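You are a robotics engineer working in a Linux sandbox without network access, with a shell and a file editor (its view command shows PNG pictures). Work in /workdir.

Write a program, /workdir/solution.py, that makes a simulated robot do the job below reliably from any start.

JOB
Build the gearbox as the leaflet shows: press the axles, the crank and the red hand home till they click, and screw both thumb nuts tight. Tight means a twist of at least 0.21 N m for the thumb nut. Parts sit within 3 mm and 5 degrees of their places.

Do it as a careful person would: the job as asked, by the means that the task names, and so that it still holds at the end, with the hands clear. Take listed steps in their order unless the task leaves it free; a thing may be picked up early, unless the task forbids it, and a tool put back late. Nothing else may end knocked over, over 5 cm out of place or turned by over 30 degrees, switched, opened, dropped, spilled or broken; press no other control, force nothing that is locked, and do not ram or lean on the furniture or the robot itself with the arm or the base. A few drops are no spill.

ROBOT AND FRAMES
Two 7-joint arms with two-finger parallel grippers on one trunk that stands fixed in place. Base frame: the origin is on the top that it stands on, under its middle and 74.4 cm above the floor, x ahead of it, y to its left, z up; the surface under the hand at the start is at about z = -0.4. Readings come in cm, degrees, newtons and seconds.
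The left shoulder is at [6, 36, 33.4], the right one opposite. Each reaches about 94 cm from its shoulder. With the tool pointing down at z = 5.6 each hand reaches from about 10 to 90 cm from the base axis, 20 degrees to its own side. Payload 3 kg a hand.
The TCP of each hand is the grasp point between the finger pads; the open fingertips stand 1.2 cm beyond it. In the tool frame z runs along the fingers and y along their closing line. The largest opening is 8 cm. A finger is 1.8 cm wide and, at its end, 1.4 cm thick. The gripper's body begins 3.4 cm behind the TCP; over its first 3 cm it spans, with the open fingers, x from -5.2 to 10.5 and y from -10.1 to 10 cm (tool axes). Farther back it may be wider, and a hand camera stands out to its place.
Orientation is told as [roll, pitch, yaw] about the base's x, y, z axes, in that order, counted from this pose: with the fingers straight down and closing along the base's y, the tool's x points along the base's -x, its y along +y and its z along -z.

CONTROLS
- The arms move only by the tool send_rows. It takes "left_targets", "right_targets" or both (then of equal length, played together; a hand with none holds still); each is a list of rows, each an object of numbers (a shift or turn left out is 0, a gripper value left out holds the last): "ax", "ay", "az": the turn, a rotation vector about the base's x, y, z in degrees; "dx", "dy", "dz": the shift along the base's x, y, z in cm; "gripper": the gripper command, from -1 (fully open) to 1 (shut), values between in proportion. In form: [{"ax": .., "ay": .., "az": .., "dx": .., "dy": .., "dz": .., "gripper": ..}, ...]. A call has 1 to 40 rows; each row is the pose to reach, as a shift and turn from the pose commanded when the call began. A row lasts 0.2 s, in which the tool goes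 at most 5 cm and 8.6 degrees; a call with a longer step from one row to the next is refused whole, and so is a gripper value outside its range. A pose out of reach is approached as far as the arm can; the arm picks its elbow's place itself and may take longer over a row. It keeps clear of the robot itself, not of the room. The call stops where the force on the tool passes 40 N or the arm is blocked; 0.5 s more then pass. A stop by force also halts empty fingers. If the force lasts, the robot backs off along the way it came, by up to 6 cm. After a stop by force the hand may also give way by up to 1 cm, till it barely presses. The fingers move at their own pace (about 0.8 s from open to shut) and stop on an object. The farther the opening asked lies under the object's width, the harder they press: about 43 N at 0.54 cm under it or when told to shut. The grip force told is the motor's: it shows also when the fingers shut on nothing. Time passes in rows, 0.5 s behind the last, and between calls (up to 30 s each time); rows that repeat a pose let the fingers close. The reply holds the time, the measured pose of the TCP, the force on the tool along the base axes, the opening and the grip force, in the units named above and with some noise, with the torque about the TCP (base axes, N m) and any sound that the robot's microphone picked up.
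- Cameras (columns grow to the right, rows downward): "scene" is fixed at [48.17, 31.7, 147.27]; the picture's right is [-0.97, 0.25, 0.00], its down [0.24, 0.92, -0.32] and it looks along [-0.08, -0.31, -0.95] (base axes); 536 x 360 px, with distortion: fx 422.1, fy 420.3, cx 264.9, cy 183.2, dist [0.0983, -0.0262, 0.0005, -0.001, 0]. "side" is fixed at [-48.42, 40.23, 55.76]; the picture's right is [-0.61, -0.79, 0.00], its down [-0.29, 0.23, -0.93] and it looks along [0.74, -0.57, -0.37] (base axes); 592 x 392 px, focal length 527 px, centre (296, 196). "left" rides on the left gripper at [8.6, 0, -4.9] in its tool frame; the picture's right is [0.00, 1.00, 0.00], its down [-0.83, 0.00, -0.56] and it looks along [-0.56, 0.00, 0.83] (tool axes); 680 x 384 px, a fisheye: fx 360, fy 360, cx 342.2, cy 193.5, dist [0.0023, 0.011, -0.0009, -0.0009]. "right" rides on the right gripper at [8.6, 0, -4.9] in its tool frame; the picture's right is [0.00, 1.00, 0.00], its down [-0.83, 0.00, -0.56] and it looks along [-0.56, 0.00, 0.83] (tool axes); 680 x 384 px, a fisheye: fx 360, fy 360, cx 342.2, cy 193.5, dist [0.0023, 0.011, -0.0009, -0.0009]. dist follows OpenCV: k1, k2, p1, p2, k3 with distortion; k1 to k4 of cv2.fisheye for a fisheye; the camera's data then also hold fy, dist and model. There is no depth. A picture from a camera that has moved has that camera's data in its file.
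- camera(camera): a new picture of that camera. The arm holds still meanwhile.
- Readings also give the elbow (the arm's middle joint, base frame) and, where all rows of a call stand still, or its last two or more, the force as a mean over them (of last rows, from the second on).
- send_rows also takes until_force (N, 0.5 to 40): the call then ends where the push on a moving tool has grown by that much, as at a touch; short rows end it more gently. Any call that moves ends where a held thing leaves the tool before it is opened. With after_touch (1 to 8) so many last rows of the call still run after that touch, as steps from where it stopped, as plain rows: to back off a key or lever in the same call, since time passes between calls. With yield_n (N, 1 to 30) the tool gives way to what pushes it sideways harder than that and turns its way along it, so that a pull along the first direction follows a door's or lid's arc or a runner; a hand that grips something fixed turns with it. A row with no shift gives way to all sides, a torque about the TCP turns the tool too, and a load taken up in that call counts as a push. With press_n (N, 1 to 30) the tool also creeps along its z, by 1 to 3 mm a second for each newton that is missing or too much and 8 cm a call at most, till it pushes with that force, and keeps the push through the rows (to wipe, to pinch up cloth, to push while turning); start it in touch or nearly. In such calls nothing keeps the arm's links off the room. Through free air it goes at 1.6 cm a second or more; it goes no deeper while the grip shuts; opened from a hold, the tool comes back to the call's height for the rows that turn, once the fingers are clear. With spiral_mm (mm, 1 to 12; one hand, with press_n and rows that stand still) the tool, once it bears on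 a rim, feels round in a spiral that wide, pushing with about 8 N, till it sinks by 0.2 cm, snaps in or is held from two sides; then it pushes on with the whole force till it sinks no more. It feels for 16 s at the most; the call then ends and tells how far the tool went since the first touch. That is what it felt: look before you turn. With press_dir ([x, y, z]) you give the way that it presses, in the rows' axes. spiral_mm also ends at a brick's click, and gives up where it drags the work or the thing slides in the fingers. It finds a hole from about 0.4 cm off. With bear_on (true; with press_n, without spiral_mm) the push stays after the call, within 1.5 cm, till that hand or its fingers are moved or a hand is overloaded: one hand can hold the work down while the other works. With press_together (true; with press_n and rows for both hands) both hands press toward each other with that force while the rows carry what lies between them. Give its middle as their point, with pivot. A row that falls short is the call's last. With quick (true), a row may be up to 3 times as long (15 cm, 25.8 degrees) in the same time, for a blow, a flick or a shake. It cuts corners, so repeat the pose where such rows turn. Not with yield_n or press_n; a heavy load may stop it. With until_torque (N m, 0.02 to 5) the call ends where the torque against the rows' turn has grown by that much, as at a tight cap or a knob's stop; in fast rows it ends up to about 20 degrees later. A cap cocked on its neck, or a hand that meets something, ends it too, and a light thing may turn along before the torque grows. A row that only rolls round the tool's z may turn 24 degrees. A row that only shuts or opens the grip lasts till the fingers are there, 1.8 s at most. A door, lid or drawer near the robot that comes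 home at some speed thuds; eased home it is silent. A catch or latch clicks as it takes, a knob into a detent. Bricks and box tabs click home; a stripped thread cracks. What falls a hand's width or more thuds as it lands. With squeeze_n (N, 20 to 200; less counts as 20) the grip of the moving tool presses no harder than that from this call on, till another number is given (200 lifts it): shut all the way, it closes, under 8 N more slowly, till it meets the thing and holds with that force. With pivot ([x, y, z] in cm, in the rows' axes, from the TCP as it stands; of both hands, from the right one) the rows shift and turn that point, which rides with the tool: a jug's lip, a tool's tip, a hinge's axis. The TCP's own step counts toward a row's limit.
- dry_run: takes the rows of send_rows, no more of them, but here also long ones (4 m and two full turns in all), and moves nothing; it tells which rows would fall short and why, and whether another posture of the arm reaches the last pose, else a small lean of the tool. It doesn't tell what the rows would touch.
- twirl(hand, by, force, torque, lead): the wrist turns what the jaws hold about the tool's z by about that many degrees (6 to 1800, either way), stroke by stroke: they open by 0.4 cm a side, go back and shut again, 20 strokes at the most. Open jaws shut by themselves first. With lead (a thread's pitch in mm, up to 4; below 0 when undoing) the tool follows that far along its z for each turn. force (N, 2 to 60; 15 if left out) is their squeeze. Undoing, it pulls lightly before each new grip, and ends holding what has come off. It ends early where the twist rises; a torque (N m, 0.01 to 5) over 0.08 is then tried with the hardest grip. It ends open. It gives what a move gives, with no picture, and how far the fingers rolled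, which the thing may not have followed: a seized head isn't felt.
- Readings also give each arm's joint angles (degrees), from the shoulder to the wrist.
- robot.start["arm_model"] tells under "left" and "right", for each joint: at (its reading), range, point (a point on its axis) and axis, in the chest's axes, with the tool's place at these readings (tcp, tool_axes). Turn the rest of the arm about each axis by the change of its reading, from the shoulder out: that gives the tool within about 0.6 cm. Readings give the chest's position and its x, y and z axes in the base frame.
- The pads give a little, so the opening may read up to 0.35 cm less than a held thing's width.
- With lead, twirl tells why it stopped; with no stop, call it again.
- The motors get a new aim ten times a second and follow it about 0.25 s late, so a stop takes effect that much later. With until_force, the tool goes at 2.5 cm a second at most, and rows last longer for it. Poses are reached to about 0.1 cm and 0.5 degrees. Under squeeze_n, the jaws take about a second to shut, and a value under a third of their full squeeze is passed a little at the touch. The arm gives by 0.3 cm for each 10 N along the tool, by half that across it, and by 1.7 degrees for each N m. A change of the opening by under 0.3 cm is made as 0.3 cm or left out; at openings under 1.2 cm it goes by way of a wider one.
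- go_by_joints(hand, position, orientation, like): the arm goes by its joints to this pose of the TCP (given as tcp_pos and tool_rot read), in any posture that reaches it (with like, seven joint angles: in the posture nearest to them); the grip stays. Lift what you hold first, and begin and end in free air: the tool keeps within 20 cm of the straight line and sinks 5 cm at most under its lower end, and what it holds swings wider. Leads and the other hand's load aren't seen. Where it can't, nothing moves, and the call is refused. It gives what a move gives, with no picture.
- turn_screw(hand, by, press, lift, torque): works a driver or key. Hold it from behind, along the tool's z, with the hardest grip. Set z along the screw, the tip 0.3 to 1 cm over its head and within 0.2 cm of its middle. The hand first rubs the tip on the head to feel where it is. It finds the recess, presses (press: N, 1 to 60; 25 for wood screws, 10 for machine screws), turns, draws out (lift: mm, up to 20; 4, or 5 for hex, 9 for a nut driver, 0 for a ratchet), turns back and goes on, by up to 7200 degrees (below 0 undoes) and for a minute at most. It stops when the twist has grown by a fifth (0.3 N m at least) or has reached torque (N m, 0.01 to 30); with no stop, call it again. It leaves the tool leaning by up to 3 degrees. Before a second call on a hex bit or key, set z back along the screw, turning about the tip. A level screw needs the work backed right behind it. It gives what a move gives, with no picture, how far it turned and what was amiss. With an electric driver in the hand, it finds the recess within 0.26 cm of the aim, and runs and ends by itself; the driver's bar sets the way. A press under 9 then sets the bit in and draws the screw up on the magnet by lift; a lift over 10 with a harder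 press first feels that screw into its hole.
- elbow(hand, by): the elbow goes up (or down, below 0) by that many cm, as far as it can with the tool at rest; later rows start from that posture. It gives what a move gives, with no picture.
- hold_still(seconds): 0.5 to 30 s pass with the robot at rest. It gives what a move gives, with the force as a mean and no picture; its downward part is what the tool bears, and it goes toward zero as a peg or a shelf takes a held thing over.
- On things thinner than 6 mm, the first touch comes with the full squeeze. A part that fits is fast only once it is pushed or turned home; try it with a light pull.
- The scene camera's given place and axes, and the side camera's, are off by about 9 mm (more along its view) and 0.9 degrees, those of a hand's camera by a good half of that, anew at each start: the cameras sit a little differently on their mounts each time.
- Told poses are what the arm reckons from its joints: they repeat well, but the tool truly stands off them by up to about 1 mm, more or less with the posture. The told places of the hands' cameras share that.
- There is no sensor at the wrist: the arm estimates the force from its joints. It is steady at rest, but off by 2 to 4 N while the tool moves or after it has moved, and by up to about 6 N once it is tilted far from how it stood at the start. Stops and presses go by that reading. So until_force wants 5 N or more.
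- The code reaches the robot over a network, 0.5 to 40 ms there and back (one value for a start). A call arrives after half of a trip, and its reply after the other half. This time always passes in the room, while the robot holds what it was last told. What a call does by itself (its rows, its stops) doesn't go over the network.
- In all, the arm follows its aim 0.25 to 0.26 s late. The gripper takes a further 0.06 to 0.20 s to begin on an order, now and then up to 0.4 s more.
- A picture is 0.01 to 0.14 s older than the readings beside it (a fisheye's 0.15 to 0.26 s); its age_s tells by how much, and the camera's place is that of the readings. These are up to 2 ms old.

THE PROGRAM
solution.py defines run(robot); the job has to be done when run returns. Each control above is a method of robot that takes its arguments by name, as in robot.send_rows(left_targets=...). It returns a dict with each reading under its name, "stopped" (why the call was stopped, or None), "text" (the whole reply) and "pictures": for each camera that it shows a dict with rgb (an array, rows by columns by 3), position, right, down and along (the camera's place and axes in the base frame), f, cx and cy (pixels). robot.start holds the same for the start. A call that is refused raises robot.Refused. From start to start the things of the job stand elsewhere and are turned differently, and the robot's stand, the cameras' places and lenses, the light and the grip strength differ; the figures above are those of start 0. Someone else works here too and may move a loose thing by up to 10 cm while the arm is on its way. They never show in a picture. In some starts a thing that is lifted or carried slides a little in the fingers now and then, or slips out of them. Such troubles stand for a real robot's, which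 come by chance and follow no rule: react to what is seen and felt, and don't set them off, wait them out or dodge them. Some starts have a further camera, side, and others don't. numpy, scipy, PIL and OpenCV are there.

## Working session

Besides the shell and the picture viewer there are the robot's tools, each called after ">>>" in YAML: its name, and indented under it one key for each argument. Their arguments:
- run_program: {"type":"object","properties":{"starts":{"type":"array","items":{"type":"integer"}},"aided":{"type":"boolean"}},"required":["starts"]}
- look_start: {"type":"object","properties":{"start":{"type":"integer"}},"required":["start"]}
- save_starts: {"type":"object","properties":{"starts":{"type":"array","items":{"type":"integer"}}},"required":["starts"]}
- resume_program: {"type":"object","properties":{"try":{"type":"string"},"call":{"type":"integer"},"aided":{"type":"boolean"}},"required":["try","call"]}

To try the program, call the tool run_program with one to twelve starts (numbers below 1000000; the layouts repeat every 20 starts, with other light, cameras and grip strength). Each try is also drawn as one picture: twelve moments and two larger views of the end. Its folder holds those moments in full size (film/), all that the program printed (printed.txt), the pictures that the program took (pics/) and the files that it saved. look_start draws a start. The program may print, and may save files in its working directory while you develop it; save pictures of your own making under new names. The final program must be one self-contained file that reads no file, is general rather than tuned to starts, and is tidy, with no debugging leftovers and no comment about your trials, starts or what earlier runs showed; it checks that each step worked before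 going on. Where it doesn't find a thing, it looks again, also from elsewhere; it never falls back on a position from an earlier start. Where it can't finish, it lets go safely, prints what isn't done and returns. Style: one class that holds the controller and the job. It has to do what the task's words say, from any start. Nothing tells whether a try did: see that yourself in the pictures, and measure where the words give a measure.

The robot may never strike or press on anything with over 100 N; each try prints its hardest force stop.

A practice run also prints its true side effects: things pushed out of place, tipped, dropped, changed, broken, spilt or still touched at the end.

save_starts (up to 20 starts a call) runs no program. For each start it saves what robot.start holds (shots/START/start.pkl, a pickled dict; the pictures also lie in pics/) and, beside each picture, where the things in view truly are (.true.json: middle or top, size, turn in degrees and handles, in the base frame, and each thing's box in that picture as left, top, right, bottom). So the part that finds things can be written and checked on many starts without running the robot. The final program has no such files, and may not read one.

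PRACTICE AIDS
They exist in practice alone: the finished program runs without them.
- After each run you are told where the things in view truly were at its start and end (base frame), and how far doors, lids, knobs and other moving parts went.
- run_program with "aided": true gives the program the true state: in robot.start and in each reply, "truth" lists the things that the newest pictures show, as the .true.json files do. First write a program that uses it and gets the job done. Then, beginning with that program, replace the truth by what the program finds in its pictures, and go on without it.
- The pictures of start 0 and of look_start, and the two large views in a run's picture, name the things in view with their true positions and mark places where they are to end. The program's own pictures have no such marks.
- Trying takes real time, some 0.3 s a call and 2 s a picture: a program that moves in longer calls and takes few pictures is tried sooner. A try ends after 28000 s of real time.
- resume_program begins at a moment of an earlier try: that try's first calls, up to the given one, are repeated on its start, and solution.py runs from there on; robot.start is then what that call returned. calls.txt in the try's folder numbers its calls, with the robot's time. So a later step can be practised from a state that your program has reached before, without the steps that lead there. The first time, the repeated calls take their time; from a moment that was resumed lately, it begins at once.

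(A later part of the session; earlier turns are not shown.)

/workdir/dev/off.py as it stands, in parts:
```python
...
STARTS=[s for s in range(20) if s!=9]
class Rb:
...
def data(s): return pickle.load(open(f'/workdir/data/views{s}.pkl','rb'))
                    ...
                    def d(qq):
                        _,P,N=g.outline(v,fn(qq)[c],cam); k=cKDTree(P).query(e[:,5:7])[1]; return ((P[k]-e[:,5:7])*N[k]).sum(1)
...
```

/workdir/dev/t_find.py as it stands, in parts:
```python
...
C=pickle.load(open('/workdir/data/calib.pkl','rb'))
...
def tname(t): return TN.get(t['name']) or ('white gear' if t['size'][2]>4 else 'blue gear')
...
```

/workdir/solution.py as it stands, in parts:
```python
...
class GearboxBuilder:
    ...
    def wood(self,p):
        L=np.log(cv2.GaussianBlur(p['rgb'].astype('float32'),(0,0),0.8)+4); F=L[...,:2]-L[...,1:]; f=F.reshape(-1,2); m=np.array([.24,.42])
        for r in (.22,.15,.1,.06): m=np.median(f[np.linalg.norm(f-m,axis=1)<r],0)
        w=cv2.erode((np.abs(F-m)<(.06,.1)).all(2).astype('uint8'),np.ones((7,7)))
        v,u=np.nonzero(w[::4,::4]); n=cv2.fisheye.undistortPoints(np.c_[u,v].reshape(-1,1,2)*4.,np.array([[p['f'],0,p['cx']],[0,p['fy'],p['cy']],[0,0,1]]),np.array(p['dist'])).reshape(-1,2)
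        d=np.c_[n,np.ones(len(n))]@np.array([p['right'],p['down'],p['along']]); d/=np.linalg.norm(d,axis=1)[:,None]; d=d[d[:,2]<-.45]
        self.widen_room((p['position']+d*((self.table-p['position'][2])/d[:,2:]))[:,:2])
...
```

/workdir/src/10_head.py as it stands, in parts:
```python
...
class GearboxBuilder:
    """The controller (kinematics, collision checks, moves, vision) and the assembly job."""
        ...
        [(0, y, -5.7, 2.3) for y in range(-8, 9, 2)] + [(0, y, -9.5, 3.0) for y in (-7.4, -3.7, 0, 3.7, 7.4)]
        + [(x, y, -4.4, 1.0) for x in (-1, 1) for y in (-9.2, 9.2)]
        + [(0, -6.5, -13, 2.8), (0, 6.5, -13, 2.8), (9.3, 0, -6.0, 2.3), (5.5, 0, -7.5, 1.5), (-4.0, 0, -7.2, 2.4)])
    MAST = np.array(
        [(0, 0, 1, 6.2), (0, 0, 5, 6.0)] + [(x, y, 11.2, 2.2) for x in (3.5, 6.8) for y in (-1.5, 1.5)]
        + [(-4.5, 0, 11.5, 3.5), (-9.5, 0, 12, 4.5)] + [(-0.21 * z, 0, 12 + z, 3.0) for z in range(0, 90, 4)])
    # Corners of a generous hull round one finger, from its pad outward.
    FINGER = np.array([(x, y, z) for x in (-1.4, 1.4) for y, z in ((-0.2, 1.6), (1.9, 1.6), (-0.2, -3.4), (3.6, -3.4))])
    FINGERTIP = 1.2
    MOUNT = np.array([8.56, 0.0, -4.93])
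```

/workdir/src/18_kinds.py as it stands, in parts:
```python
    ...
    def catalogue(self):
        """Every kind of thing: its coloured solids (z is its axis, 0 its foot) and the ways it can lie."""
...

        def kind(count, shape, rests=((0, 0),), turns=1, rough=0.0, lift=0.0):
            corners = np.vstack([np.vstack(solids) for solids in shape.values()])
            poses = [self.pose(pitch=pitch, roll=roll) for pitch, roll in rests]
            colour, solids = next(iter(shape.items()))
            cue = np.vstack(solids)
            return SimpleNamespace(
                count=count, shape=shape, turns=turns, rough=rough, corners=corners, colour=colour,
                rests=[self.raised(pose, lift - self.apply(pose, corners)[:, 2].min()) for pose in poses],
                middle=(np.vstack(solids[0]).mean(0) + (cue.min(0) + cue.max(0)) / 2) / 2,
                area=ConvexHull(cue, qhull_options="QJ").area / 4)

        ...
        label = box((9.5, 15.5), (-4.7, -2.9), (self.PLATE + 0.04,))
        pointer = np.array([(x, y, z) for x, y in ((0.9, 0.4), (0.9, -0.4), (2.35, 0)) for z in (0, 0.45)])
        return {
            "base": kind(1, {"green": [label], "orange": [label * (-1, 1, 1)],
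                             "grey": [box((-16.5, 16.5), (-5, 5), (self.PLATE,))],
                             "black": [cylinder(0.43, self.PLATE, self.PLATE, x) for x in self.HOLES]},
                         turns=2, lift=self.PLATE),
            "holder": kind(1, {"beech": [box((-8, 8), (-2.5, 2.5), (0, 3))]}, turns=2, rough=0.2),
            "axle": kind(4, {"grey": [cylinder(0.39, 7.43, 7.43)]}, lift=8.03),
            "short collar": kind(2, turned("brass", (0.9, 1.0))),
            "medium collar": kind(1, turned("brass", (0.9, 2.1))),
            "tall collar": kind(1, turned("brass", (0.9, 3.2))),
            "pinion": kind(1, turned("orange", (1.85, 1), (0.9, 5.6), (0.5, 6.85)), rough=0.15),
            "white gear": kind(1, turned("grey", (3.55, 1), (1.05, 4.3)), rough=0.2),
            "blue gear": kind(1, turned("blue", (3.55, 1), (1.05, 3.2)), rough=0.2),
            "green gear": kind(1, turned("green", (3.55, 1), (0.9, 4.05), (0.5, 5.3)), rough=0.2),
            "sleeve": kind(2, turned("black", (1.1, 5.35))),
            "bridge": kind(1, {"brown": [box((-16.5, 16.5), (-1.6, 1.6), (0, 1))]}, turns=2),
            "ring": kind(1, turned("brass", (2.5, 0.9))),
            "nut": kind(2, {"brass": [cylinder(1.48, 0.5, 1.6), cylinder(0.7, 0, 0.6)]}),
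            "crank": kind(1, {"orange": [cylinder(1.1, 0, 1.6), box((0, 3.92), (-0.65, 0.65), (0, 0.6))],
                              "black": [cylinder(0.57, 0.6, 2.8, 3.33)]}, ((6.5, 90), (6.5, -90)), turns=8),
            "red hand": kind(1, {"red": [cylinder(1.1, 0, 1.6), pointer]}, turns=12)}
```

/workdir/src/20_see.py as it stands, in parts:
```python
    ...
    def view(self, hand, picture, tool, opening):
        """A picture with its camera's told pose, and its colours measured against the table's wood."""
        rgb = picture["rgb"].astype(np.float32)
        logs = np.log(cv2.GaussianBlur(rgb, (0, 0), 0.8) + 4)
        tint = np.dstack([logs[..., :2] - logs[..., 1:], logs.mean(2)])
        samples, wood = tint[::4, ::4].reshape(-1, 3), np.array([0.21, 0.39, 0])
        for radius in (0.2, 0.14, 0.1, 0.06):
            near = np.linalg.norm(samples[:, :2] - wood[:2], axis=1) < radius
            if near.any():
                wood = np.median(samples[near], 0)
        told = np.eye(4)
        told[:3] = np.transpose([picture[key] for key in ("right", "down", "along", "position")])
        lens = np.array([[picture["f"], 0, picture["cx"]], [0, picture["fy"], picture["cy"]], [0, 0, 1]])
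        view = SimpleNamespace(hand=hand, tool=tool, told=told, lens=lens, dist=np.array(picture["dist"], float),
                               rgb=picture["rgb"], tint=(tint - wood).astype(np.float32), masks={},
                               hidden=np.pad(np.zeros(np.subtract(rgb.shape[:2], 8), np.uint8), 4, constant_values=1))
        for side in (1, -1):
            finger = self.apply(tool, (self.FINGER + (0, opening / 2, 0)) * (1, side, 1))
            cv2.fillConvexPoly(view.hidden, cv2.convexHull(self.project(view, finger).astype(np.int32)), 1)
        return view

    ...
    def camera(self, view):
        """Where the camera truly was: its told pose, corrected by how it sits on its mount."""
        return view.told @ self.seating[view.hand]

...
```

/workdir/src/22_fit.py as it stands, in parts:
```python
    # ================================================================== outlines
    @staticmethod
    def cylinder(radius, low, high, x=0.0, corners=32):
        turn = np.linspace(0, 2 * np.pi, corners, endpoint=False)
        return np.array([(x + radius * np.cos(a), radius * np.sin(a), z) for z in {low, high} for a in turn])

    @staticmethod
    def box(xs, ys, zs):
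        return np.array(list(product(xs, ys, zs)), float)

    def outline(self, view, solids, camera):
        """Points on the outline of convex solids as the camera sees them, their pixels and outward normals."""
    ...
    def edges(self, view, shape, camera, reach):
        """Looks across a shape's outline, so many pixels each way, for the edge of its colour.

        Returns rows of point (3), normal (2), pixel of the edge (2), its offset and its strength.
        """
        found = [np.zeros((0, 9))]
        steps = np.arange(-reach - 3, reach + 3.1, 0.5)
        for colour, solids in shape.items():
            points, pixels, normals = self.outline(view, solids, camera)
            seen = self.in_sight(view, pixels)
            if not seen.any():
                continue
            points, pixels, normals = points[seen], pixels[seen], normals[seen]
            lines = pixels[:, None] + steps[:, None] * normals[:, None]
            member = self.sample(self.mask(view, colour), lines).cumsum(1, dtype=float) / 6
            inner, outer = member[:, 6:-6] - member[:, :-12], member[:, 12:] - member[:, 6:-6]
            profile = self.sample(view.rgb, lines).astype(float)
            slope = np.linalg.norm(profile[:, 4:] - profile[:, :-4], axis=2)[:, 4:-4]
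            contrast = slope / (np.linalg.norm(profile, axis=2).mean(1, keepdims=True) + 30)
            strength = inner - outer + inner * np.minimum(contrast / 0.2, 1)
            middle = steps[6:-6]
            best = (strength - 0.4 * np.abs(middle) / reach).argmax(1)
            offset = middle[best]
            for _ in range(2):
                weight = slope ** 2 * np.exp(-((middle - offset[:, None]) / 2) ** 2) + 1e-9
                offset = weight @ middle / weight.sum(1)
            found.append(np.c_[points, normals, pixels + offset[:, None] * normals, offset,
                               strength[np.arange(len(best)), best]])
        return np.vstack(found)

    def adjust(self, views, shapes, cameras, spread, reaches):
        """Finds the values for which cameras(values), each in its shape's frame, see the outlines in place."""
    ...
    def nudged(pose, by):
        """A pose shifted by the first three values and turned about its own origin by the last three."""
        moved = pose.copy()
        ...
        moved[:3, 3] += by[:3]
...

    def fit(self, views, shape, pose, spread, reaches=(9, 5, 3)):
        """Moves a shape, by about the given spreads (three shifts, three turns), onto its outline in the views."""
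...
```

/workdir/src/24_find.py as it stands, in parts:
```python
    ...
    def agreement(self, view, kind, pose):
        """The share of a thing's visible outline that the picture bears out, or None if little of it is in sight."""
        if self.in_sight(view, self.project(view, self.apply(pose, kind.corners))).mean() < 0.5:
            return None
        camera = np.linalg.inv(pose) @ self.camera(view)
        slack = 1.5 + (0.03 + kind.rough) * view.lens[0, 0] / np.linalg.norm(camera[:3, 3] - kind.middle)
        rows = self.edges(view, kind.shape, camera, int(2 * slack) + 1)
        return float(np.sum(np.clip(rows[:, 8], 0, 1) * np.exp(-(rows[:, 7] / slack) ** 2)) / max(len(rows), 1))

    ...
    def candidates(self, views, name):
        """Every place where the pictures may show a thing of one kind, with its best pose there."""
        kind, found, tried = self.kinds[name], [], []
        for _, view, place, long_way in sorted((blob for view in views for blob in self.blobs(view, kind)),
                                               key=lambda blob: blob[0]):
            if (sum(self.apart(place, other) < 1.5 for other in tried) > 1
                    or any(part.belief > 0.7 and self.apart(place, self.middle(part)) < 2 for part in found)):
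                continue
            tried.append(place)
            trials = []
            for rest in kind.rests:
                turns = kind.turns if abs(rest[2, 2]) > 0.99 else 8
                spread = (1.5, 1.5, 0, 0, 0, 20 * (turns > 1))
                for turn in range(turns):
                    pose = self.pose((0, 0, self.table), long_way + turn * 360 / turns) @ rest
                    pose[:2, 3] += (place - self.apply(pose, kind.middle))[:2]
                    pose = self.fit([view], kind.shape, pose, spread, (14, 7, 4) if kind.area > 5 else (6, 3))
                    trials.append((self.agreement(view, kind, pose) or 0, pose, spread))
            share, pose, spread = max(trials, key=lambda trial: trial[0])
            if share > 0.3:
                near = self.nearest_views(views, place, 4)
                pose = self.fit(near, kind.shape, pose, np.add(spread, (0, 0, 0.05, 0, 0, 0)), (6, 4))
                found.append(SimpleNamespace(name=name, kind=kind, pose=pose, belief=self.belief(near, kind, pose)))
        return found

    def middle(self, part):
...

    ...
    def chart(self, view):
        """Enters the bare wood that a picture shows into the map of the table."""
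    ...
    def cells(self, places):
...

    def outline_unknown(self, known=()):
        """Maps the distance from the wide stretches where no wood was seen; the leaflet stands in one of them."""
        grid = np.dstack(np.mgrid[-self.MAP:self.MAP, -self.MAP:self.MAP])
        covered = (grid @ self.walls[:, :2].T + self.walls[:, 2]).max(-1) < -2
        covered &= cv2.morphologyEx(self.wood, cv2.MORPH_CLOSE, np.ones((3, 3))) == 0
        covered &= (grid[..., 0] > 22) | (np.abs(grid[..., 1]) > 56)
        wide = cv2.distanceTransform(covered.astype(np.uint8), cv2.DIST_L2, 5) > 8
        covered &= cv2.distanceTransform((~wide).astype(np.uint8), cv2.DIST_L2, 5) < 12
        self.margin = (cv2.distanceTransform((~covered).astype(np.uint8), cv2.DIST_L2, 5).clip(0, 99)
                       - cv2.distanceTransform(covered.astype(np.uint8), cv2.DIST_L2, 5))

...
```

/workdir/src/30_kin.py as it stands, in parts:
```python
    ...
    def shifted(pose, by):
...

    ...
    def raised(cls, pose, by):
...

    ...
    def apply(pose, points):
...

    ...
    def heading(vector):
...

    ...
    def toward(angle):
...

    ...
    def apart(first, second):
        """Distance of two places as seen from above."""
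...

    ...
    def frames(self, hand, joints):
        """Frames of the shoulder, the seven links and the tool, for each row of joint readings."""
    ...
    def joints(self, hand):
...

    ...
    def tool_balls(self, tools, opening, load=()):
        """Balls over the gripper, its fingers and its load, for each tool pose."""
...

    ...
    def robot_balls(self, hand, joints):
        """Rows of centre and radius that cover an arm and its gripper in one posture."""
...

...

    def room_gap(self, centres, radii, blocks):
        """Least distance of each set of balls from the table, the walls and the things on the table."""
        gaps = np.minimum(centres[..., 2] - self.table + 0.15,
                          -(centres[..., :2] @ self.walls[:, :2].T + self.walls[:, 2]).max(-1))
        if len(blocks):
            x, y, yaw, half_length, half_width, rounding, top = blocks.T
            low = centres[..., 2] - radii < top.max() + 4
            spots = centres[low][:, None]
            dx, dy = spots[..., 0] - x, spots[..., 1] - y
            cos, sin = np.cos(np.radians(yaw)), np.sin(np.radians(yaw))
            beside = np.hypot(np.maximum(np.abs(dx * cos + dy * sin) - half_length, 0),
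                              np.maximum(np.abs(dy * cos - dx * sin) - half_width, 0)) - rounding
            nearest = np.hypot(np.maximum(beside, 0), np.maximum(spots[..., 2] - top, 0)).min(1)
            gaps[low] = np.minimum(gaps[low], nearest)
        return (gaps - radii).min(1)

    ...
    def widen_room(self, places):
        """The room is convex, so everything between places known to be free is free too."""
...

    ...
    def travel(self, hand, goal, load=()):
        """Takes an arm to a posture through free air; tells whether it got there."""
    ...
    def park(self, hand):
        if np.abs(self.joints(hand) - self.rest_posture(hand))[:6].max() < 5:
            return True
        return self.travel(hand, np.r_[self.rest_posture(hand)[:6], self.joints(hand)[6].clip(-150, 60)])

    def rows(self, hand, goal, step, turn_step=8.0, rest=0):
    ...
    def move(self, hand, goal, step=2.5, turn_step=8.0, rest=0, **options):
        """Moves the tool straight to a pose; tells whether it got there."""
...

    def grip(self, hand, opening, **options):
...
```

```bash
cd /workdir && python3 - <<'E'
import re
s=open('src/22_fit.py').read()
s=s.replace('''            offset = middle[best]
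            for _ in range(2):
                weight = slope ** 2 * np.exp(-((middle - offset[:, None]) / 2) ** 2) + 1e-9
                offset = weight @ middle / weight.sum(1)
''','''            weight = (slope ** 2 + 1) * np.maximum(1 - ((middle - middle[best, None]) / 2.5) ** 2, 0)
            offset = weight @ middle / weight.sum(1)
''')
open('src/22_fit.py','w').write(s)
s=open('src/30_kin.py').read()
s=s.replace('''        gaps = np.minimum(centres[..., 2] - self.table + 0.15,
                          -(centres[..., :2] @ self.walls[:, :2].T + self.walls[:, 2]).max(-1))
''','''        height = centres[..., 2] - self.table
        leaflet = np.maximum(0.9 * (self.margin[self.cells(centres)] - 1.5 + self.LEAN * height),
                             height - self.LEAFLET_TOP)
        gaps = np.min([height + 0.3, leaflet, -(centres[..., :2] @ self.walls[:, :2].T + self.walls[:, 2]).max(-1)], 0)
''').replace("from the table, the walls and the things on the table","from the table, the walls, the leaflet and the things")
s=s.replace('''    @staticmethod
    def rest_posture(hand):
        return np.array([0.0, -35, 0, 118, 0, 97, 0])
''','''    def rest_posture(self, hand):
        """The arm drawn in and up, facing ahead or, where a wall is near, more toward the middle."""
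        postures = np.array([(inward, -28, 0, 105, 0, 90, 0) for inward in range(0, 41, 10)], float)
        room = self.room_gap(*self.tool_balls(self.frames(hand, postures)[:, -1], 8.0), ())
        return postures[np.minimum(room, 3).argmax()]
''')
s=s.replace('''        if np.abs(self.joints(hand) - self.rest_posture(hand))[:6].max() < 5:
            return True
        return self.travel(hand, np.r_[self.rest_posture(hand)[:6], self.joints(hand)[6].clip(-150, 60)])
''','''        posture = self.rest_posture(hand)
        return np.abs(self.joints(hand) - posture).max() < 5 or self.travel(hand, posture)
''')
open('src/30_kin.py','w').write(s)
s=open('src/10_head.py').read()
s=s.replace('''    FINGERTIP = 1.2
    MOUNT = np.array([8.56, 0.0, -4.93])
''','''    # The corner of each open finger that faces the camera, and the middle of the pads along the tool.
    TIPS = {"neutral": [np.array([(0.87, 4.05 * side, 0.93), (0.87, 5.45 * side, 0.93), (0.87, 5.45 * side, -0.55)])
                        for side in (1, -1)]}
    PAD = 0.35
''')
open('src/10_head.py','w').write(s)
s=open('src/24_find.py').read()
s=s.replace("def outline_unknown(self, known=()):","def outline_unknown(self):")
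s=s.replace("slack = 1.5 + (0.03 + kind.rough)","slack = 1.0 + (0.04 + kind.rough)")
open('src/24_find.py','w').write(s)
s=open('src/18_kinds.py').read()
s=s.replace("def kind(count, shape, rests=((0, 0),), turns=1, rough=0.0, lift=0.0):","def kind(count, shape, hold=(0, 0), rests=((0, 0),), turns=1, rough=0.0, lift=0.0):")
s=s.replace("count=count, shape=shape, turns","count=count, shape=shape, grip=hold[0], width=hold[1], turns")
for a,b in (('7.43)]}, lift','7.43)]}, (5.8, 0.8), lift'),('(0.9, 1.0))','(0.9, 1.0)), (1.0, 1.8)'),('(0.9, 2.1))','(0.9, 2.1)), (1.5, 1.8)'),('(0.9, 3.2))','(0.9, 3.2)), (2.5, 1.8)'),
 ('6.85)),','6.85)), (4.6, 1.8),'),('4.3)),','4.3)), (3.4, 2.1),'),('(1.05, 3.2)),','(1.05, 3.2)), (3.1, 2.1),'),('5.3)),','5.3)), (3.1, 1.8),'),('5.35))','5.35)), (4.7, 2.2)'),
 ('(0, 1))]}, turns=2','(0, 1))]}, (1.0, 3.2), turns=2, rough=0.05'),('(2.5, 0.9))','(2.5, 0.9)), (1.0, 5.0)'),('0, 0.6)]})','0, 0.6)]}, (1.2, 3.0))'),('3.33)]}, ','3.33)]}, (1.1, 2.2), '),('pointer]},','pointer]}, (1.1, 2.2),')):
    assert s.count(a)==1,a; s=s.replace(a,b)
open('src/18_kinds.py','w').write(s)
E
cat > src/16_init.py <<'E'
    # The leaflet's steps: the part, its place along the base, the height of its foot over the table
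    # where it meets its hole or pin and where it is home, and how it goes on.
    STEPS = (
        [("axle", x, 2.0, 0.6, "press") for x in HOLES]
        + [(f"{size} collar", x, 8.1, 2.0, "slide") for size, x in zip(("short", "short", "medium", "tall"), HOLES)]
        + [("pinion", HOLES[0], 8.1, 3.0, "slide"), ("white gear", HOLES[1], 8.1, 3.0, "mesh"),
           ("blue gear", HOLES[2], 8.1, 4.1, "mesh"), ("green gear", HOLES[3], 8.1, 5.2, "mesh")]
        + [("sleeve", x, 10.8, 2.0, "slide") for x in STUDS]
        + [("bridge", 0.0, 10.8, 7.35, "slide"), ("ring", HOLES[3], 10.5, 8.35, "slide")]
        + [("nut", x, 10.8, 8.35, "screw") for x in STUDS]
        + [("crank", HOLES[0], 9.9, 8.6, "press"), ("red hand", HOLES[3], 10.5, 9.25, "press")])

    class Setback(Exception):
        """A try at a step did not work out."""

    def __init__(self, robot):
        self.robot, self.state = robot, robot.start
        self.random = np.random.default_rng(0)
        model = robot.start["arm_model"]
        self.shoulder = {hand: np.add(robot.start["chest position"], model[hand]["point"][0]) for hand in self.HANDS}
        self.limits = {hand: np.array(model[hand]["range"]) for hand in self.HANDS}
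        self.seating = {hand: np.eye(4) for hand in self.HANDS}
        self.kinds = self.catalogue()
        self.parts, self.base = [], None
        self.table = -0.5
        self.wood = np.zeros((2 * self.MAP, 2 * self.MAP), np.uint8)
        self.margin = np.full(self.wood.shape, -99.0)
        self.free = np.array([(self.shoulder[hand] + 14 * self.toward(angle) - (back, 0, 0))[:2]
                              for hand in self.HANDS for angle in range(0, 360, 45) for back in (0, 20)])
        self.walls = None
        for hand in self.HANDS:
            self.widen_room(self.robot_balls(hand, self.joints(hand))[:, :2])
E
cat > src/40_survey.py <<'E'

    # ================================================================== looking round
    def look(self, hand):
        """A picture from a hand, taken once the arm has come to rest."""
        self.call("hold_still", seconds=0.7)
        return self.view(hand, self.robot.camera(camera=hand)["pictures"][hand], self.tool(hand), self.opening(hand))

    def look_from(self, hand, poses):
        """A picture from the handiest of some poses, or None if the arm gets to none of them."""
        stations = self.stations(hand, [[pose] for pose in poses], self.scene(hand), self.opening(hand))
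        return self.look(hand) if stations and self.travel(hand, stations[0].joints) else None

    def sweep(self, shift=0.0):
        """Pictures of the table all round both arms, from above everything that stands on it."""
        views = []
        for hand in self.HANDS:
            self.park(self.other(hand))
            for bearing, reach, pitch in ((-72, 36, 36), (-40, 34, 40), (-40, 44, 5), (-3, 44, 5), (-3, 34, 40),
                                          (35, 34, 40), (35, 44, 5), (70, 34, 36)):
                bearing = bearing * self.SIDE[hand] + shift
                place = self.shoulder[hand] * (1, 1, 0) + self.toward(bearing) * reach + (0, 0, 33)
                view = self.look_from(hand, [self.pose(place, bearing, pitch) @ self.DOWN])
                if view:
                    self.chart(view)
                    views.append(view)
        self.outline_unknown()
        return views

    def calibrate(self, hand, views, over_base):
        """Works out how a camera sits on its mount from the fingers in some views and the base in others."""
        fingers = [SimpleNamespace(**{**vars(view), "hidden": view.border}) for view in views]
        mounts = np.array([np.linalg.inv(view.tool) @ view.told for view in views])

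        def cameras(values):
            around = [np.linalg.inv(self.nudged(self.base.pose, values[6:])) @ view.told for view in over_base]
            return np.array([*mounts, *around]) @ self.nudged(np.eye(4), values)

        values = self.adjust(fingers + over_base, [self.TIPS] * len(views) + [self.kinds["base"].shape] * len(over_base),
                             cameras, (0.5, 0.5, 0.8, 0.5, 0.5, 0.5, 1, 1, 0.7, 0.1, 0.1, 2), (40, 25, 14, 8, 4, 3, 2))
        self.seating[hand] = self.nudged(np.eye(4), values)
        if over_base:
            self.base.pose = self.nudged(self.base.pose, values[6:] * (1, 1, 1, 0, 0, 1))
            self.table = self.base.pose[2, 3]

    def circle_base(self, hand):
        """Pictures of the base from one spot above it, with the wrist turned between them."""
        self.park(self.other(hand))
        line = (self.base.pose[:3, 3] - self.shoulder[hand]) * (1, 1, 0)
        place = self.shoulder[hand] * (1, 1, 0) + self.toward(self.heading(line)) * np.clip(np.hypot(*line[:2]), 36, 68)
        views = [self.look_from(hand, [self.pose(place + (0, 0, 16), self.heading(line) + turn * self.SIDE[hand])
                                       @ self.DOWN]) for turn in (90, 0, -90, -180)]
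        return [view for view in views if view]

    def identify(self, views, names):
        """Adds the best-attested things of some kinds to the parts; returns the kinds that are still short."""
        found = sorted((part for name in names for part in self.candidates(views, name)), key=lambda part: -part.belief)
        for part in found:
            taken = any(self.apart(self.middle(part), self.middle(other)) < 1.5
                        for other in self.parts if "holder" not in (part.name, other.name))
            if part.belief > 0.4 and not taken and self.lacking(part.name):
                self.parts.append(part)
        return [name for name in names if self.lacking(name)]

    def lacking(self, name):
        return self.kinds[name].count - sum(part.name == name for part in self.parts)

    def survey(self):
        """Maps the table, calibrates both cameras on the base and finds every part."""
        for hand in self.HANDS:
            self.chart(self.look(hand))
        for hand in self.HANDS:
            self.park(hand)
            self.chart(self.look(hand))
        views = self.sweep()
        for hand in self.HANDS:
            self.calibrate(hand, [view for view in views if view.hand == hand], [])
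        if self.identify(views, ["base"]):
            raise self.Setback("the base was not found")
        self.base = self.parts[0]
        for hand in self.HANDS[::-1]:
            self.calibrate(hand, [view for view in views if view.hand == hand][:4], self.circle_base(hand))
        missing = self.identify(views, list(self.kinds)[1:])
        if missing:
            raise self.Setback(f"not found: {missing}")

    def blocks(self, without=()):
        """The things on the table as rounded blocks: x, y, yaw, half length, half width, rounding, top."""
        rows = []
        for part in self.parts:
            if any(part is other for other in without):
                continue
            pose = self.place_of(part)
            solids = [solid for solids in part.kind.shape.values() for solid in solids]
            if part is self.base:
                solids = part.kind.shape["grey"] + [self.cylinder(0.4, 0, self.STUD_TOP, x) for x in self.STUDS]
            for solid in solids:
                corners = self.apply(pose, solid)
                centre, size, yaw = cv2.minAreaRect(corners[:, :2].astype(np.float32))
                rounding = min(size) / 2 * (len(solid) > 8 and abs(pose[2, 2]) > 0.9)
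                rows.append((*centre, yaw, size[0] / 2 - rounding, size[1] / 2 - rounding, rounding, corners[:, 2].max()))
        return np.array(rows)

    def place_of(self, part):
        return part.pose if part.seat is None else self.base.pose @ part.seat
E
sed -i 's/found.append(SimpleNamespace(name=name, kind=kind, pose=pose, belief/found.append(SimpleNamespace(name=name, kind=kind, pose=pose, seat=None, belief/' src/24_find.py
python3 - <<'E'
s=open('/workdir/src/20_see.py').read()
s=s.replace('''hidden=np.pad(np.zeros(np.subtract(rgb.shape[:2], 8), np.uint8), 4, constant_values=1))
''','''border=np.pad(np.zeros(np.subtract(rgb.shape[:2], 8), np.uint8), 4, constant_values=1))
        view.hidden = view.border.copy()
''')
open('/workdir/src/20_see.py','w').write(s)
E
cat > src/50_handle.py <<'E'

    # ================================================================== choosing how to take a part
    def grasps(self, part, tilts):
        """Tool poses that hold a part as it stands or lies, leaning about the fingers' closing line."""
        kind, pose = part.kind, part.pose
        pads = self.apply(pose, (0, 0, kind.grip))
        if abs(pose[2, 2]) < 0.95:
            yaws = self.heading(pose[:3, 2]) + np.array([0, 180])
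            pads = self.apply(pose, ((kind.corners[:, 0].min() + kind.corners[:, 0].max()) / 2, 0, max(kind.grip, 1.45)))
        elif kind.turns > 1:
            yaws = self.heading(pose[:3, 0]) + np.array([0, 180])
        else:
            yaws = np.arange(0, 360, 15)
        for yaw, tilt in product(yaws, tilts):
            tool = self.pose(pads, yaw, tilt) @ self.DOWN
            tool[2, 3] = max(pads[2], self.table + 0.15 + 0.85 * abs(tool[2, 2]) + 0.9 * abs(tool[2, 0]))
            yield self.shifted(tool, -self.PAD * tool[:3, 2])

    def breadth(self, part):
        """How wide a part is where the fingers take it."""
        lying = abs(part.pose[2, 2]) < 0.95 and part.kind.turns > 1
        return np.ptp(part.kind.corners[:, 0]) if lying else part.kind.width

    def pickups(self, hand, part, tilts):
        """Stations at which a hand can take a part, the best first."""
        scene = self.scene(hand, True, [part])
        for play in (1.8, 0.7):
            opening = min(self.breadth(part) + play, 8)
            ways = [[self.shifted(tool, -rise * (tool[:3, 2] + (0, 0, -1)) / 2) for rise in (9, 4.5, 0)]
                    for tool in self.grasps(part, tilts)]
            stations = self.stations(hand, ways, scene, opening)
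            for station in stations:
                station.opening, station.held = opening, np.linalg.inv(station.way[-1]) @ part.pose
            if stations:
                return stations
        return []

    def seat(self, step, turn=0.0):
        return self.pose((step.x, 0, step.home), turn)

    def approach(self, step, held, turn):
        """Tool poses for a step: over its hole or pin, at its mouth, and as far down as the hand may follow."""
        home = self.base.pose @ self.seat(step, turn) @ np.linalg.inv(held)
        mouth = self.raised(home, step.entry - step.home)
        return [self.raised(mouth, 3), mouth, self.raised(home, max(self.table + step.entry - 2.9 - home[2, 3], 0))]

    def deliveries(self, hand, part, step, held):
        """Stations at which a hand that holds a part so can do a step, the best first."""
        scene = self.scene(hand, True, [part])
        turns = {1: np.arange(0, 360, 30) + self.heading(held[:3, 0]), 2: (0, 180)}.get(part.kind.turns, (0,))
        stations = self.stations(hand, [self.approach(step, held, turn) for turn in turns], scene, part.kind.width + 1)
        for station in stations:
            station.turn = self.heading((np.linalg.inv(self.base.pose) @ station.way[0] @ held)[:3, 0])
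        return stations

    def direct_plan(self, parts, step, limit):
        """The best way for one hand to take one of the parts from above and fit it, or None."""
        plans = []
        for part, hand in product(parts, self.HANDS):
            if part.pose[2, 2] > 0.95:
                for pickup in self.pickups(hand, part, (0,))[:min(part.kind.turns, 2)]:
                    for delivery in self.deliveries(hand, part, step, pickup.held)[:1]:
                        if delivery.cost < limit:
                            plans.append((pickup.cost + 2 * delivery.cost, part, pickup))
        return min(plans, key=lambda plan: plan[0])[1:] if plans else None

    def free_spots(self, part, hand):
        """Bare places of the table where a hand can take a part at its ease, those nearest the part first."""
        spots = np.array([(x, y, self.table + 1) for x in range(16, 62, 3) for y in range(-70, 71, 3)])
        reach = np.linalg.norm((spots - self.shoulder[hand])[:, :2], axis=1)
        spots = spots[(reach > 34) & (reach < 68) & (self.margin[self.cells(spots)] > 10)]
        bare = cv2.distanceTransform(self.wood, cv2.DIST_L2, 5)[self.cells(spots)]
        room = np.minimum(self.block_gaps(spots - (0, 0, 1), self.blocks([part])), bare)
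        room -= np.linalg.norm(part.kind.corners[:, :2], axis=1).max()
        cost = np.linalg.norm(spots - part.pose[:3, 3], axis=1) - 8 * np.minimum(room, 5)
        return spots[[index for index in cost.argsort() if room[index] > 1.5]]

    def setdowns(self, hand, part, held, spot):
        """Stations at which a hand that holds a part so can stand it on a spot, if need be not quite upright."""
        scene = self.scene(hand, True, [part])
        upright = np.degrees(np.arctan2(held[0, 2], -held[2, 2]))
        for short in (0, 8, 16)[:1 + 2 * (abs(upright) > 24)]:
            ways = []
            for yaw in range(0, 360, 30):
                tool = self.pose(yaw=yaw, pitch=upright - np.sign(upright) * short) @ self.DOWN
                foot = self.apply(tool @ held, part.kind.corners)[:, 2].min()
                tool[:3, 3] = (*(spot - (tool @ held)[:3, 3])[:2], self.table + 0.1 - foot)
                ways.append([self.shifted(tool, -rise * (tool[:3, 2] + (0, 0, -1)) / 2) for rise in (8, 4, 0)])
            stations = self.stations(hand, ways, scene, self.breadth(part) + 1.5)
            if stations:
                return stations
        return []

    def relay_plan(self, parts, step, limit):
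        """A way to bring one of the parts, upright, to where a hand that can do the step reaches it."""
        for part in parts:
            square = np.linalg.inv(self.raised(self.DOWN, part.kind.grip + self.PAD))
            fitters = [hand for hand in self.HANDS
                       if any(station.cost < limit for station in self.deliveries(hand, part, step, square))]
            lying = part.pose[2, 2] < 0.95
            pickups = [pickup for hand in self.HANDS
                       for pickup in self.pickups(hand, part, (-24, 50) if lying else (0, -12, -24, -36, 20, 40))]
            pickups = [pickup for pickup in pickups if pickup.held[2, 2] < -0.3]
            for pickup in sorted(pickups, key=lambda pickup: pickup.cost + abs(pickup.held[0, 2]))[:4]:
                for fitter in sorted(fitters, key=lambda hand: hand != pickup.hand):
                    for spot in self.free_spots(part, fitter)[:40:3]:
                        if any(station.cost < limit for station in self.setdowns(pickup.hand, part, pickup.held, spot)):
                            return part, pickup, spot
        return None

    # ================================================================== taking and putting down
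    def load(self, part, held):
        """Balls over a held part, in the tool frame."""
        corners = part.kind.corners
        points = np.vstack([corners[::max(len(corners) // 24, 1)], corners[:8] * (0.5, 1, 1), (0, 0, 0)])
        return np.c_[self.apply(held, points), np.full(len(points), 0.6)]

    def go_to(self, station, load=()):
        self.park(self.other(station.hand))
        if not self.travel(station.hand, station.joints, load):
            raise self.Setback("the arm did not get there")

    def pick(self, part, pickup):
        """Looks at a part from close by, takes and lifts it; returns its pose in the tool frame."""
        hand, kind = pickup.hand, part.kind
        self.grip(hand, 8)
        self.go_to(pickup)
        planned, views = part.pose.copy(), []
        free = 15 * (kind.turns > 1 or abs(part.pose[2, 2]) < 0.95)
        for pose in pickup.way[:2]:
            if views:
                self.move(hand, part.pose @ np.linalg.inv(planned) @ pose)
            views.append(self.look(hand))
            part.pose = self.fit(views, kind.shape, part.pose, (1, 1, 0.1, 0, 0, free), (16, 8, 5, 4))
            part.belief = self.agreement(views[-1], kind, part.pose) or 0
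            if part.belief < 0.3:
                raise self.Setback(f"the {part.name} is not where it was")
        way = part.pose @ np.linalg.inv(planned) @ np.array(pickup.way)
        self.grip(hand, pickup.opening)
        self.move(hand, way[1])
        self.move(hand, way[2], 0.4, until_force=12)
        self.move(hand, way[2])
        held = np.linalg.inv(self.tool(hand)) @ part.pose
        self.grip(hand, 0, squeeze_n=200)
        self.look(hand)
        self.move(hand, self.raised(way[2], 3), 0.6)
        self.move(hand, way[0])
        self.look(hand)
        if abs(self.opening(hand) - self.breadth(part)) > 0.5:
            raise self.Setback(f"the {part.name} is not in the fingers")
        return held

    def relay(self, part, pickup, spot):
        hand = pickup.hand
        held = self.pick(part, pickup)
        station = self.setdowns(hand, part, held, spot)[0]
        self.go_to(station, self.load(part, held))
        self.move(hand, self.raised(station.way[2], 1))
        self.move(hand, station.way[2], 0.2, until_force=8)
        pose = self.tool(hand) @ held
        self.grip(hand, self.breadth(part) + 1.5)
        part.pose = self.pose((*pose[:2, 3], self.table), self.heading(pose[:3, 0]))
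        self.move(hand, station.way[0])

    # ================================================================== fitting
    def install(self, part, pickup, step):
        hand = pickup.hand
        held = self.pick(part, pickup)
        station = self.deliveries(hand, part, step, held)[0]
        self.go_to(station, self.load(part, held))
        view = self.look(hand)
        if abs(self.opening(hand) - part.kind.width) > 0.5:
            raise self.Setback(f"the {part.name} slipped out")
        self.base.pose = self.fit([view], self.base.kind.shape, self.base.pose, (0.3, 0.3, 0.1, 0, 0, 0.5), (6, 3, 2))
        over, mouth, end = self.approach(step, held, station.turn)
        self.move(hand, self.raised(mouth, 0.5))
        self.move(hand, self.raised(mouth, 0.4))
        self.look(hand)

        def foot():
            return (np.linalg.inv(self.base.pose) @ self.tool(hand) @ held)[2, 3]

        def press(force, rows=8, **options):
            self.call("send_rows", **{f"{hand}_targets": [{}] * rows}, press_n=force, **options)

        self.move(hand, self.raised(mouth, -0.8), 0.1, until_force=7)
        print("  foot", foot())
        if foot() > step.entry - 0.15:
            press(10, 3, spiral_mm=4)
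            print("  foot", foot())
        if step.how == "screw":
            for _ in range(8):
                self.call("twirl", hand=hand, by=1800, force=25, torque=0.3, lead=1.25)
                print("  foot", foot())
                if foot() < step.home + 0.15:
                    break
        elif step.how == "press":
            press(30, 12)
        else:
            self.move(hand, end, 0.2, until_force=8)
            print("  foot", foot())
            if step.how == "mesh" and foot() > step.home + 0.3:
                self.call("send_rows", **{f"{hand}_targets": [{"az": a} for a in (3, 6, 9, 6, 3, 0, -3, -6, -9, -6, -3, 0)]}, press_n=5)
        print("  foot", foot())
        self.grip(hand, part.kind.width + 1.2)
        part.seat = self.seat(step, station.turn)
        self.move(hand, self.raised(self.tool(hand), over[2, 3] + 1 - self.tool(hand)[2, 3]))
        self.look(hand)

    def do_step(self, step):
        for _ in range(3):
            parts = [part for part in self.parts if part.name == step.name and part.seat is None]
            for limit in (1.6, 9):
                plan = self.direct_plan(parts, step, limit)
                if plan:
                    return self.install(*plan, step)
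                plan = self.relay_plan(parts, step, limit)
                if plan:
                    self.relay(*plan)
                    break
        raise self.Setback("no way")

    def build(self):
        self.survey()
        for row in self.STEPS:
            self.do_step(SimpleNamespace(**dict(zip(("name", "x", "entry", "home", "how"), row))))


def run(robot):
    GearboxBuilder(robot).build()
E
python3 - <<'E'
s=open('/workdir/src/30_kin.py').read()
a=s.index("            x, y, yaw, half_length"); b=s.index("        return (gaps - radii).min(1)")
s=s[:a]+'''            low = centres[..., 2] - radii < blocks[:, -1].max() + 4
            gaps[low] = np.minimum(gaps[low], self.block_gaps(centres[low], blocks))
'''+s[b:]
s=s.replace('''    def room_gap(self''','''    @staticmethod
    def block_gaps(points, blocks):
        x, y, yaw, half_length, half_width, rounding, top = blocks.T
        dx, dy = points[:, :1] - x, points[:, 1:2] - y
        cos, sin = np.cos(np.radians(yaw)), np.sin(np.radians(yaw))
        beside = np.hypot(np.maximum(np.abs(dx * cos + dy * sin) - half_length, 0),
                          np.maximum(np.abs(dy * cos - dx * sin) - half_width, 0)) - rounding
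        return np.hypot(np.maximum(beside, 0), np.maximum(points[:, 2:] - top, 0)).min(1)

    def room_gap(self''')
open('/workdir/src/30_kin.py','w').write(s)
E
cat > dev/tail.py <<'E'


# ---- development tail
import time, pickle, traceback
np.set_printoptions(suppress=True, linewidth=200, precision=2)
TN={'gearbox base':'base','short brass collar':'short collar','medium brass collar':'medium collar','tall brass collar':'tall collar','input pinion':'pinion','output gear':'green gear','pillar sleeve':'sleeve','wooden bridge':'bridge','scale ring':'ring','steel axle':'axle'}
class Dev(GearboxBuilder):
    n=0; cur=None
    def __init__(self,robot):
        self.log=[]; self.t0=time.time(); self.keys=set(robot.start); super().__init__(robot)
    def call(self,control,**a):
        self.n+=1
        h=a.get('hand') or ('left' if 'left_targets' in a else 'right')
        try: r=super().call(control,**a)
        except self.robot.Refused as e:
            print(f'    #{self.n} REFUSED',control,e); raise
        if control!='hold_still':
            o={k:v for k,v in a.items() if not k.endswith('targets') and k not in('hand','position','orientation','like')}
            x={k:v for k,v in r.items() if k not in self.keys and 'mean' not in k and k!='truth'}
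            print(f'    #{self.n}',h[0],control[:4],o or '',np.array(r[h+'_tcp_pos']),np.array(r[h+'_tool_rot']),'F',np.array(r[h+'_ft_force']),'op',r[h+'_opening'],r[h+'_finger_force'],r['stopped'] or '',x or '')
        return r
    def look(self,hand):
        self.call('hold_still',seconds=0.7); r=self.robot.camera(camera=hand); self.n+=1; p=r['pictures'][hand]
        self.log.append(dict(n=self.n,hand=hand,tool=self.tool(hand),opening=self.opening(hand),truth=r.get('truth'),seating=dict(self.seating),table=self.table,cur=self.cur and self.cur.name,
            parts=[(q.name,q.pose,q.seat) for q in self.parts],joints={h:self.joints(h) for h in self.HANDS},pic={k:v for k,v in p.items() if k!='rgb'}))
        T=[t for t in r.get('truth') or [] if self.cur and (TN.get(t['name'])==self.cur.name or t['name']=='double gear' and self.cur.name==('white gear' if t['size'][2]>4 else 'blue gear') or t['name'] not in TN and t['name']!='double gear' and self.cur.name.split()[-1] in t['name'])]
        T=sorted(T,key=lambda t:self.apart(t['centre'],self.tool(hand)[:3,3]))[:1]
        print(f'    #{self.n} look',*[(t['centre'],t.get('yaw'),t.get('tilt'),t.get('foot_top_z')) for t in T])
        return self.view(hand,p,self.tool(hand),self.opening(hand))
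    def survey(self):
        super().survey()
        for p in self.parts: print('part',p.name,p.pose[:3,3],round(p.belief,2))
    def pick(self,part,pickup):
        self.cur=part; print('  pick',part.name,pickup.hand,part.pose[:3,3],'cost',round(pickup.cost,2),pickup.joints.round())
        held=super().pick(part,pickup); print('  picked at',part.pose[:3,3],'belief',round(part.belief,2),'held',held[:3,3]); return held
    def do_step(self,step):
        print('STEP',step.name,step.x,'t',self.state['time'],'real',round(time.time()-self.t0),'base',self.base.pose[:3,3],round(self.heading(self.base.pose[:3,0]),2)); return super().do_step(step)
def run(robot):
    g=Dev(robot)
    try: g.build()
    except Exception: print(traceback.format_exc())
    pickle.dump(({k:v for k,v in robot.start.items() if k!='pictures'},g.log),open('log.pkl','wb'))
    print('END real',round(time.time()-g.t0)); print(' '*3000)
E
cat > mk.sh <<'E'
#!/bin/sh
cd /workdir; cat src/*.py > solution.py; [ "$1" = final ] || cat dev/tail.py >> solution.py; python3 -c "exec(open('/workdir/solution.py').read())"
E
chmod +x mk.sh; ./mk.sh
cat > dev/t_plan.py <<'E'
__name__='x'
exec(open('/workdir/dev/t_find.py').read())
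def world(s):
    st,V=data(s); r=Rb(); r.start=st; g=GearboxBuilder(r); g.table=st['truth'][0]['foot_top_z'][0]
    for h in g.HANDS: g.seating[h]=C[s,h][0]
    for v in V:
        if v[0]=='survey': g.chart(g.view(v[1],v[2],v[3],8))
    g.outline_unknown()
    P=pickle.load(open('/workdir/data/parts.pkl','rb'))[s]; tn={tname(t) for t in st['truth']}-{'axle'}
    P=[p for p in P if p[0] not in tn]+[(tname(t),g.pose((*t['centre'][:2],g.table),t['yaw'])) for t in st['truth'] if tname(t) in tn]
    g.parts=[SimpleNamespace(name=n,kind=g.kinds[n],pose=p,seat=None,belief=1) for n,p in P]; g.base=[p for p in g.parts if p.name=='base'][0]
    g.state=dict(st)
    for h in g.HANDS: g.state[h+'_joint angles']=g.rest_posture(h)
    return g
tilt=lambda T:round(np.degrees(np.arcsin(T[2,0])))
for s in [int(a) for a in sys.argv[1:]] or STARTS:
    g=world(s); out=[]; t=time.time()
    for row in g.STEPS:
        step=SimpleNamespace(**dict(zip(("name","x","entry","home","how"),row))); txt=''
        for k in range(3):
            parts=[p for p in g.parts if p.name==step.name and p.seat is None]; done=False
            for limit in (1.6,9):
                pl=g.direct_plan(parts,step,limit)
                if pl:
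                    part,pu=pl; d=g.deliveries(pu.hand,part,step,pu.held)[0]; part.seat=g.seat(step,d.turn); done=True
                    if txt or pu.cost>1.6 or d.cost>1.6: txt+=f'{pu.hand[0]}{pu.cost:.1f}/{d.cost:.1f}'
                    break
                pl=g.relay_plan(parts,step,limit)
                if pl:
                    part,pu,spot=pl; d=g.setdowns(pu.hand,part,pu.held,spot)[0]; P=d.way[-1]@pu.held
                    txt+=f'[{pu.hand[0]}{pu.cost:.1f}@{tilt(pu.way[-1])}>{d.cost:.1f}@{tilt(d.way[-1])}]'; part.pose=g.pose((*P[:2,3],g.table),g.heading(P[:3,0])); break
            else: txt+=f'NOWAY{[p.pose[:2,3].round().tolist() for p in parts]}'; parts[0].seat=g.seat(step); done=True
            if done: break
        if txt: out.append(step.name+' '+txt)
    print(s,round(time.time()-t),'; '.join(out),flush=True)
E
python3 dev/t_plan.py
```

```text
< truncated: earlier output is in /tmp/bash_jobs.1000/99d08b9a19eb/stdout >
0.8; crank NOWAY[[50.0, 37.0]]
5 31 axle l2.4/3.3; axle l4.3/3.0; axle l4.8/1.8; axle l5.0/1.7; short collar r2.5/1.1; short collar r2.8/1.1; tall collar [r0.5@-24>0.5@-24][r0.2@-12>0.2@-12][r0.2@-12>0.2@-12]; pinion [l0.1@0>0.1@0]r0.1/0.4; sleeve r4.1/1.3; sleeve [l0.1@0>0.1@0]r0.1/1.2; crank [l1.2@-24>1.6@58]r2.6/1.6
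6 25 axle r3.2/0.1; axle r3.8/0.1; axle NOWAY[[29.0, 44.0], [30.0, 48.0]]; axle NOWAY[[30.0, 48.0]]; short collar r2.9/1.1; tall collar r0.1/2.9; pinion [l0.1@0>1.4@0]r0.1/0.4; white gear [l0.5@-12>0.2@-12]r1.9/0.2; blue gear [l0.1@0>0.1@0]r0.1/0.2; sleeve NOWAY[[56.0, 59.0]]; crank [l1.4@-24>1.6@58]r1.1/0.9; red hand l1.1/1.6
7 38 axle l4.0/3.4; axle l4.7/3.3; axle l4.8/2.8; axle l5.0/1.6; short collar r4.3/1.7; short collar [l1.1@-12>1.2@-12]r2.7/1.1; tall collar r3.5/1.1; pinion [l0.5@-12>1.1@-12]r2.2/1.1; white gear r2.4/0.2; blue gear [l4.1@-36>1.3@-36]r1.9/0.2; sleeve r0.1/2.6; bridge NOWAY[[39.0, 21.0]]; nut r0.9/2.7; crank [l1.2@50>0.3@-24]l1.1/4.7
8 30 axle l2.6/3.3; axle l3.5/3.2; axle l4.0/2.9; axle l4.9/1.7; medium collar r3.8/1.1; pinion [l0.4@40>0.4@40][r0.2@-12>0.2@-12][r0.2@-12>0.2@-12]; blue gear [l0.1@0>0.1@0]r0.1/0.2; sleeve r3.3/1.5; sleeve [l0.1@0>0.1@0]r0.1/1.1; bridge NOWAY[[42.0, 22.0]]; nut NOWAY[[14.0, 46.0]]; crank [l1.0@50>0.2@-24]l1.1/4.8
10 15 axle r1.8/0.1; axle l4.3/0.1; axle l4.3/0.1; short collar r2.4/1.0; white gear [r0.5@-24>0.3@-24]r0.1/0.2; blue gear [l0.1@20>0.7@20]r0.1/0.2; green gear r1.9/0.4; bridge NOWAY[[42.0, 10.0]]; nut r4.1/0.9; nut [r1.2@-12>1.5@-12]l0.9/0.8; crank [l1.0@50>0.4@-24]l1.1/2.3
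11 61 axle l0.1/3.3; axle l1.3/3.3; axle l1.7/3.4; short collar [r1.1@-12>1.0@-12]r1.2/1.0; short collar [r3.6@-12>1.2@-12]r2.3/1.0; medium collar r3.7/1.0; tall collar NOWAY[[7.0, 7.0]]; pinion [l0.1@0>0.1@0]r1.5/0.4; white gear [l0.6@-36>1.0@-36]r1.7/0.2; blue gear [r0.8@-24>0.3@-24]r1.6/0.2; green gear [l0.2@-12>0.1@-12]r1.9/0.4; sleeve [l0.1@20>0.1@20]r0.1/1.2; sleeve [r0.9@40>0.3@40]l0.1/1.9; ring r2.4/0.1; nut NOWAY[[-12.0, -1.0]]; crank [l1.4@-24>1.6@58]r1.2/1.0; red hand r3.4/1.5
12 37 axle l1.6/3.2; axle l2.1/3.2; axle l4.7/2.9; axle NOWAY[[28.0, 53.0]]; short collar r1.9/1.1; pinion [l3.9@-36>0.9@-36][r0.2@-12>0.2@-12][r0.2@-12>0.2@-12]; white gear r3.6/0.2; blue gear [l0.1@0>0.1@0]r0.1/0.2; green gear l5.4/1.0; sleeve l2.3/4.7; sleeve [r0.4@-24>0.4@-24]r1.7/1.2; nut r0.9/1.8; nut l4.0/1.1; crank NOWAY[[46.0, 46.0]]; red hand l1.1/3.3
13 17 axle l4.5/0.1; axle r2.2/0.1; axle l5.2/1.8; axle NOWAY[[26.0, 50.0]]; medium collar [l1.0@-24>0.8@-24]r2.1/1.1; tall collar r3.8/1.1; pinion [r0.2@-24>0.2@-24]r0.1/1.3; blue gear [l0.1@0>0.1@0]r0.1/0.2; green gear r2.0/0.4; sleeve r1.8/1.2; crank [l1.5@-24>1.6@58]r1.3/1.3; red hand [l1.1@0>0.9@0]r1.9/1.6
14 64 axle NOWAY[[19.0, 35.0], [17.0, 27.0], [18.0, 31.0], [16.0, 23.0]]; axle NOWAY[[17.0, 27.0], [18.0, 31.0], [16.0, 23.0]]; axle NOWAY[[18.0, 31.0], [16.0, 23.0]]; axle NOWAY[[16.0, 23.0]]; short collar r2.6/1.6; short collar l1.2/3.0; medium collar NOWAY[[47.0, -29.0]]; pinion [r0.3@-12>0.2@-12]r1.1/0.6; blue gear r0.1/2.5; green gear l2.4/0.5; sleeve [l0.4@40>0.1@40]l2.0/1.2; bridge NOWAY[[56.0, -16.0]]; nut r2.5/0.7; crank NOWAY[[43.0, 28.0]]; red hand NOWAY[[25.0, -16.0]]
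15 88 axle NOWAY[[23.0, 35.0], [22.0, 43.0], [23.0, 39.0], [22.0, 47.0]]; axle NOWAY[[22.0, 43.0], [23.0, 39.0], [22.0, 47.0]]; axle NOWAY[[23.0, 39.0], [22.0, 47.0]]; axle NOWAY[[22.0, 47.0]]; short collar [r5.7@-24>1.5@-24]r1.2/1.1; medium collar [l0.5@0>0.4@0]r2.0/1.1; pinion [r0.3@-12>0.5@-12]r1.3/0.4; blue gear l3.5/1.1; green gear NOWAY[[11.0, 3.0]]; sleeve r0.1/2.2; sleeve l0.1/2.7; bridge [r1.1@20>0.8@20]r1.2/0.1; nut r0.9/1.8; nut NOWAY[[6.0, 24.0]]; crank NOWAY[[51.0, 54.0]]
16 29 axle r2.4/0.1; axle NOWAY[[25.0, 38.0]]; short collar r2.6/1.0; short collar [l1.2@-12>1.0@-12]l1.3/1.1; medium collar NOWAY[[14.0, -28.0]]; white gear [l2.0@-12>0.7@-12]r1.6/0.2; sleeve l3.7/1.2; bridge NOWAY[[39.0, 4.0]]; nut r4.1/1.2; crank [l1.5@50>0.5@-24]l2.3/1.3
Still running in the background as job /tmp/bash_jobs.1000/99d08b9a19eb (pid 2699).
```

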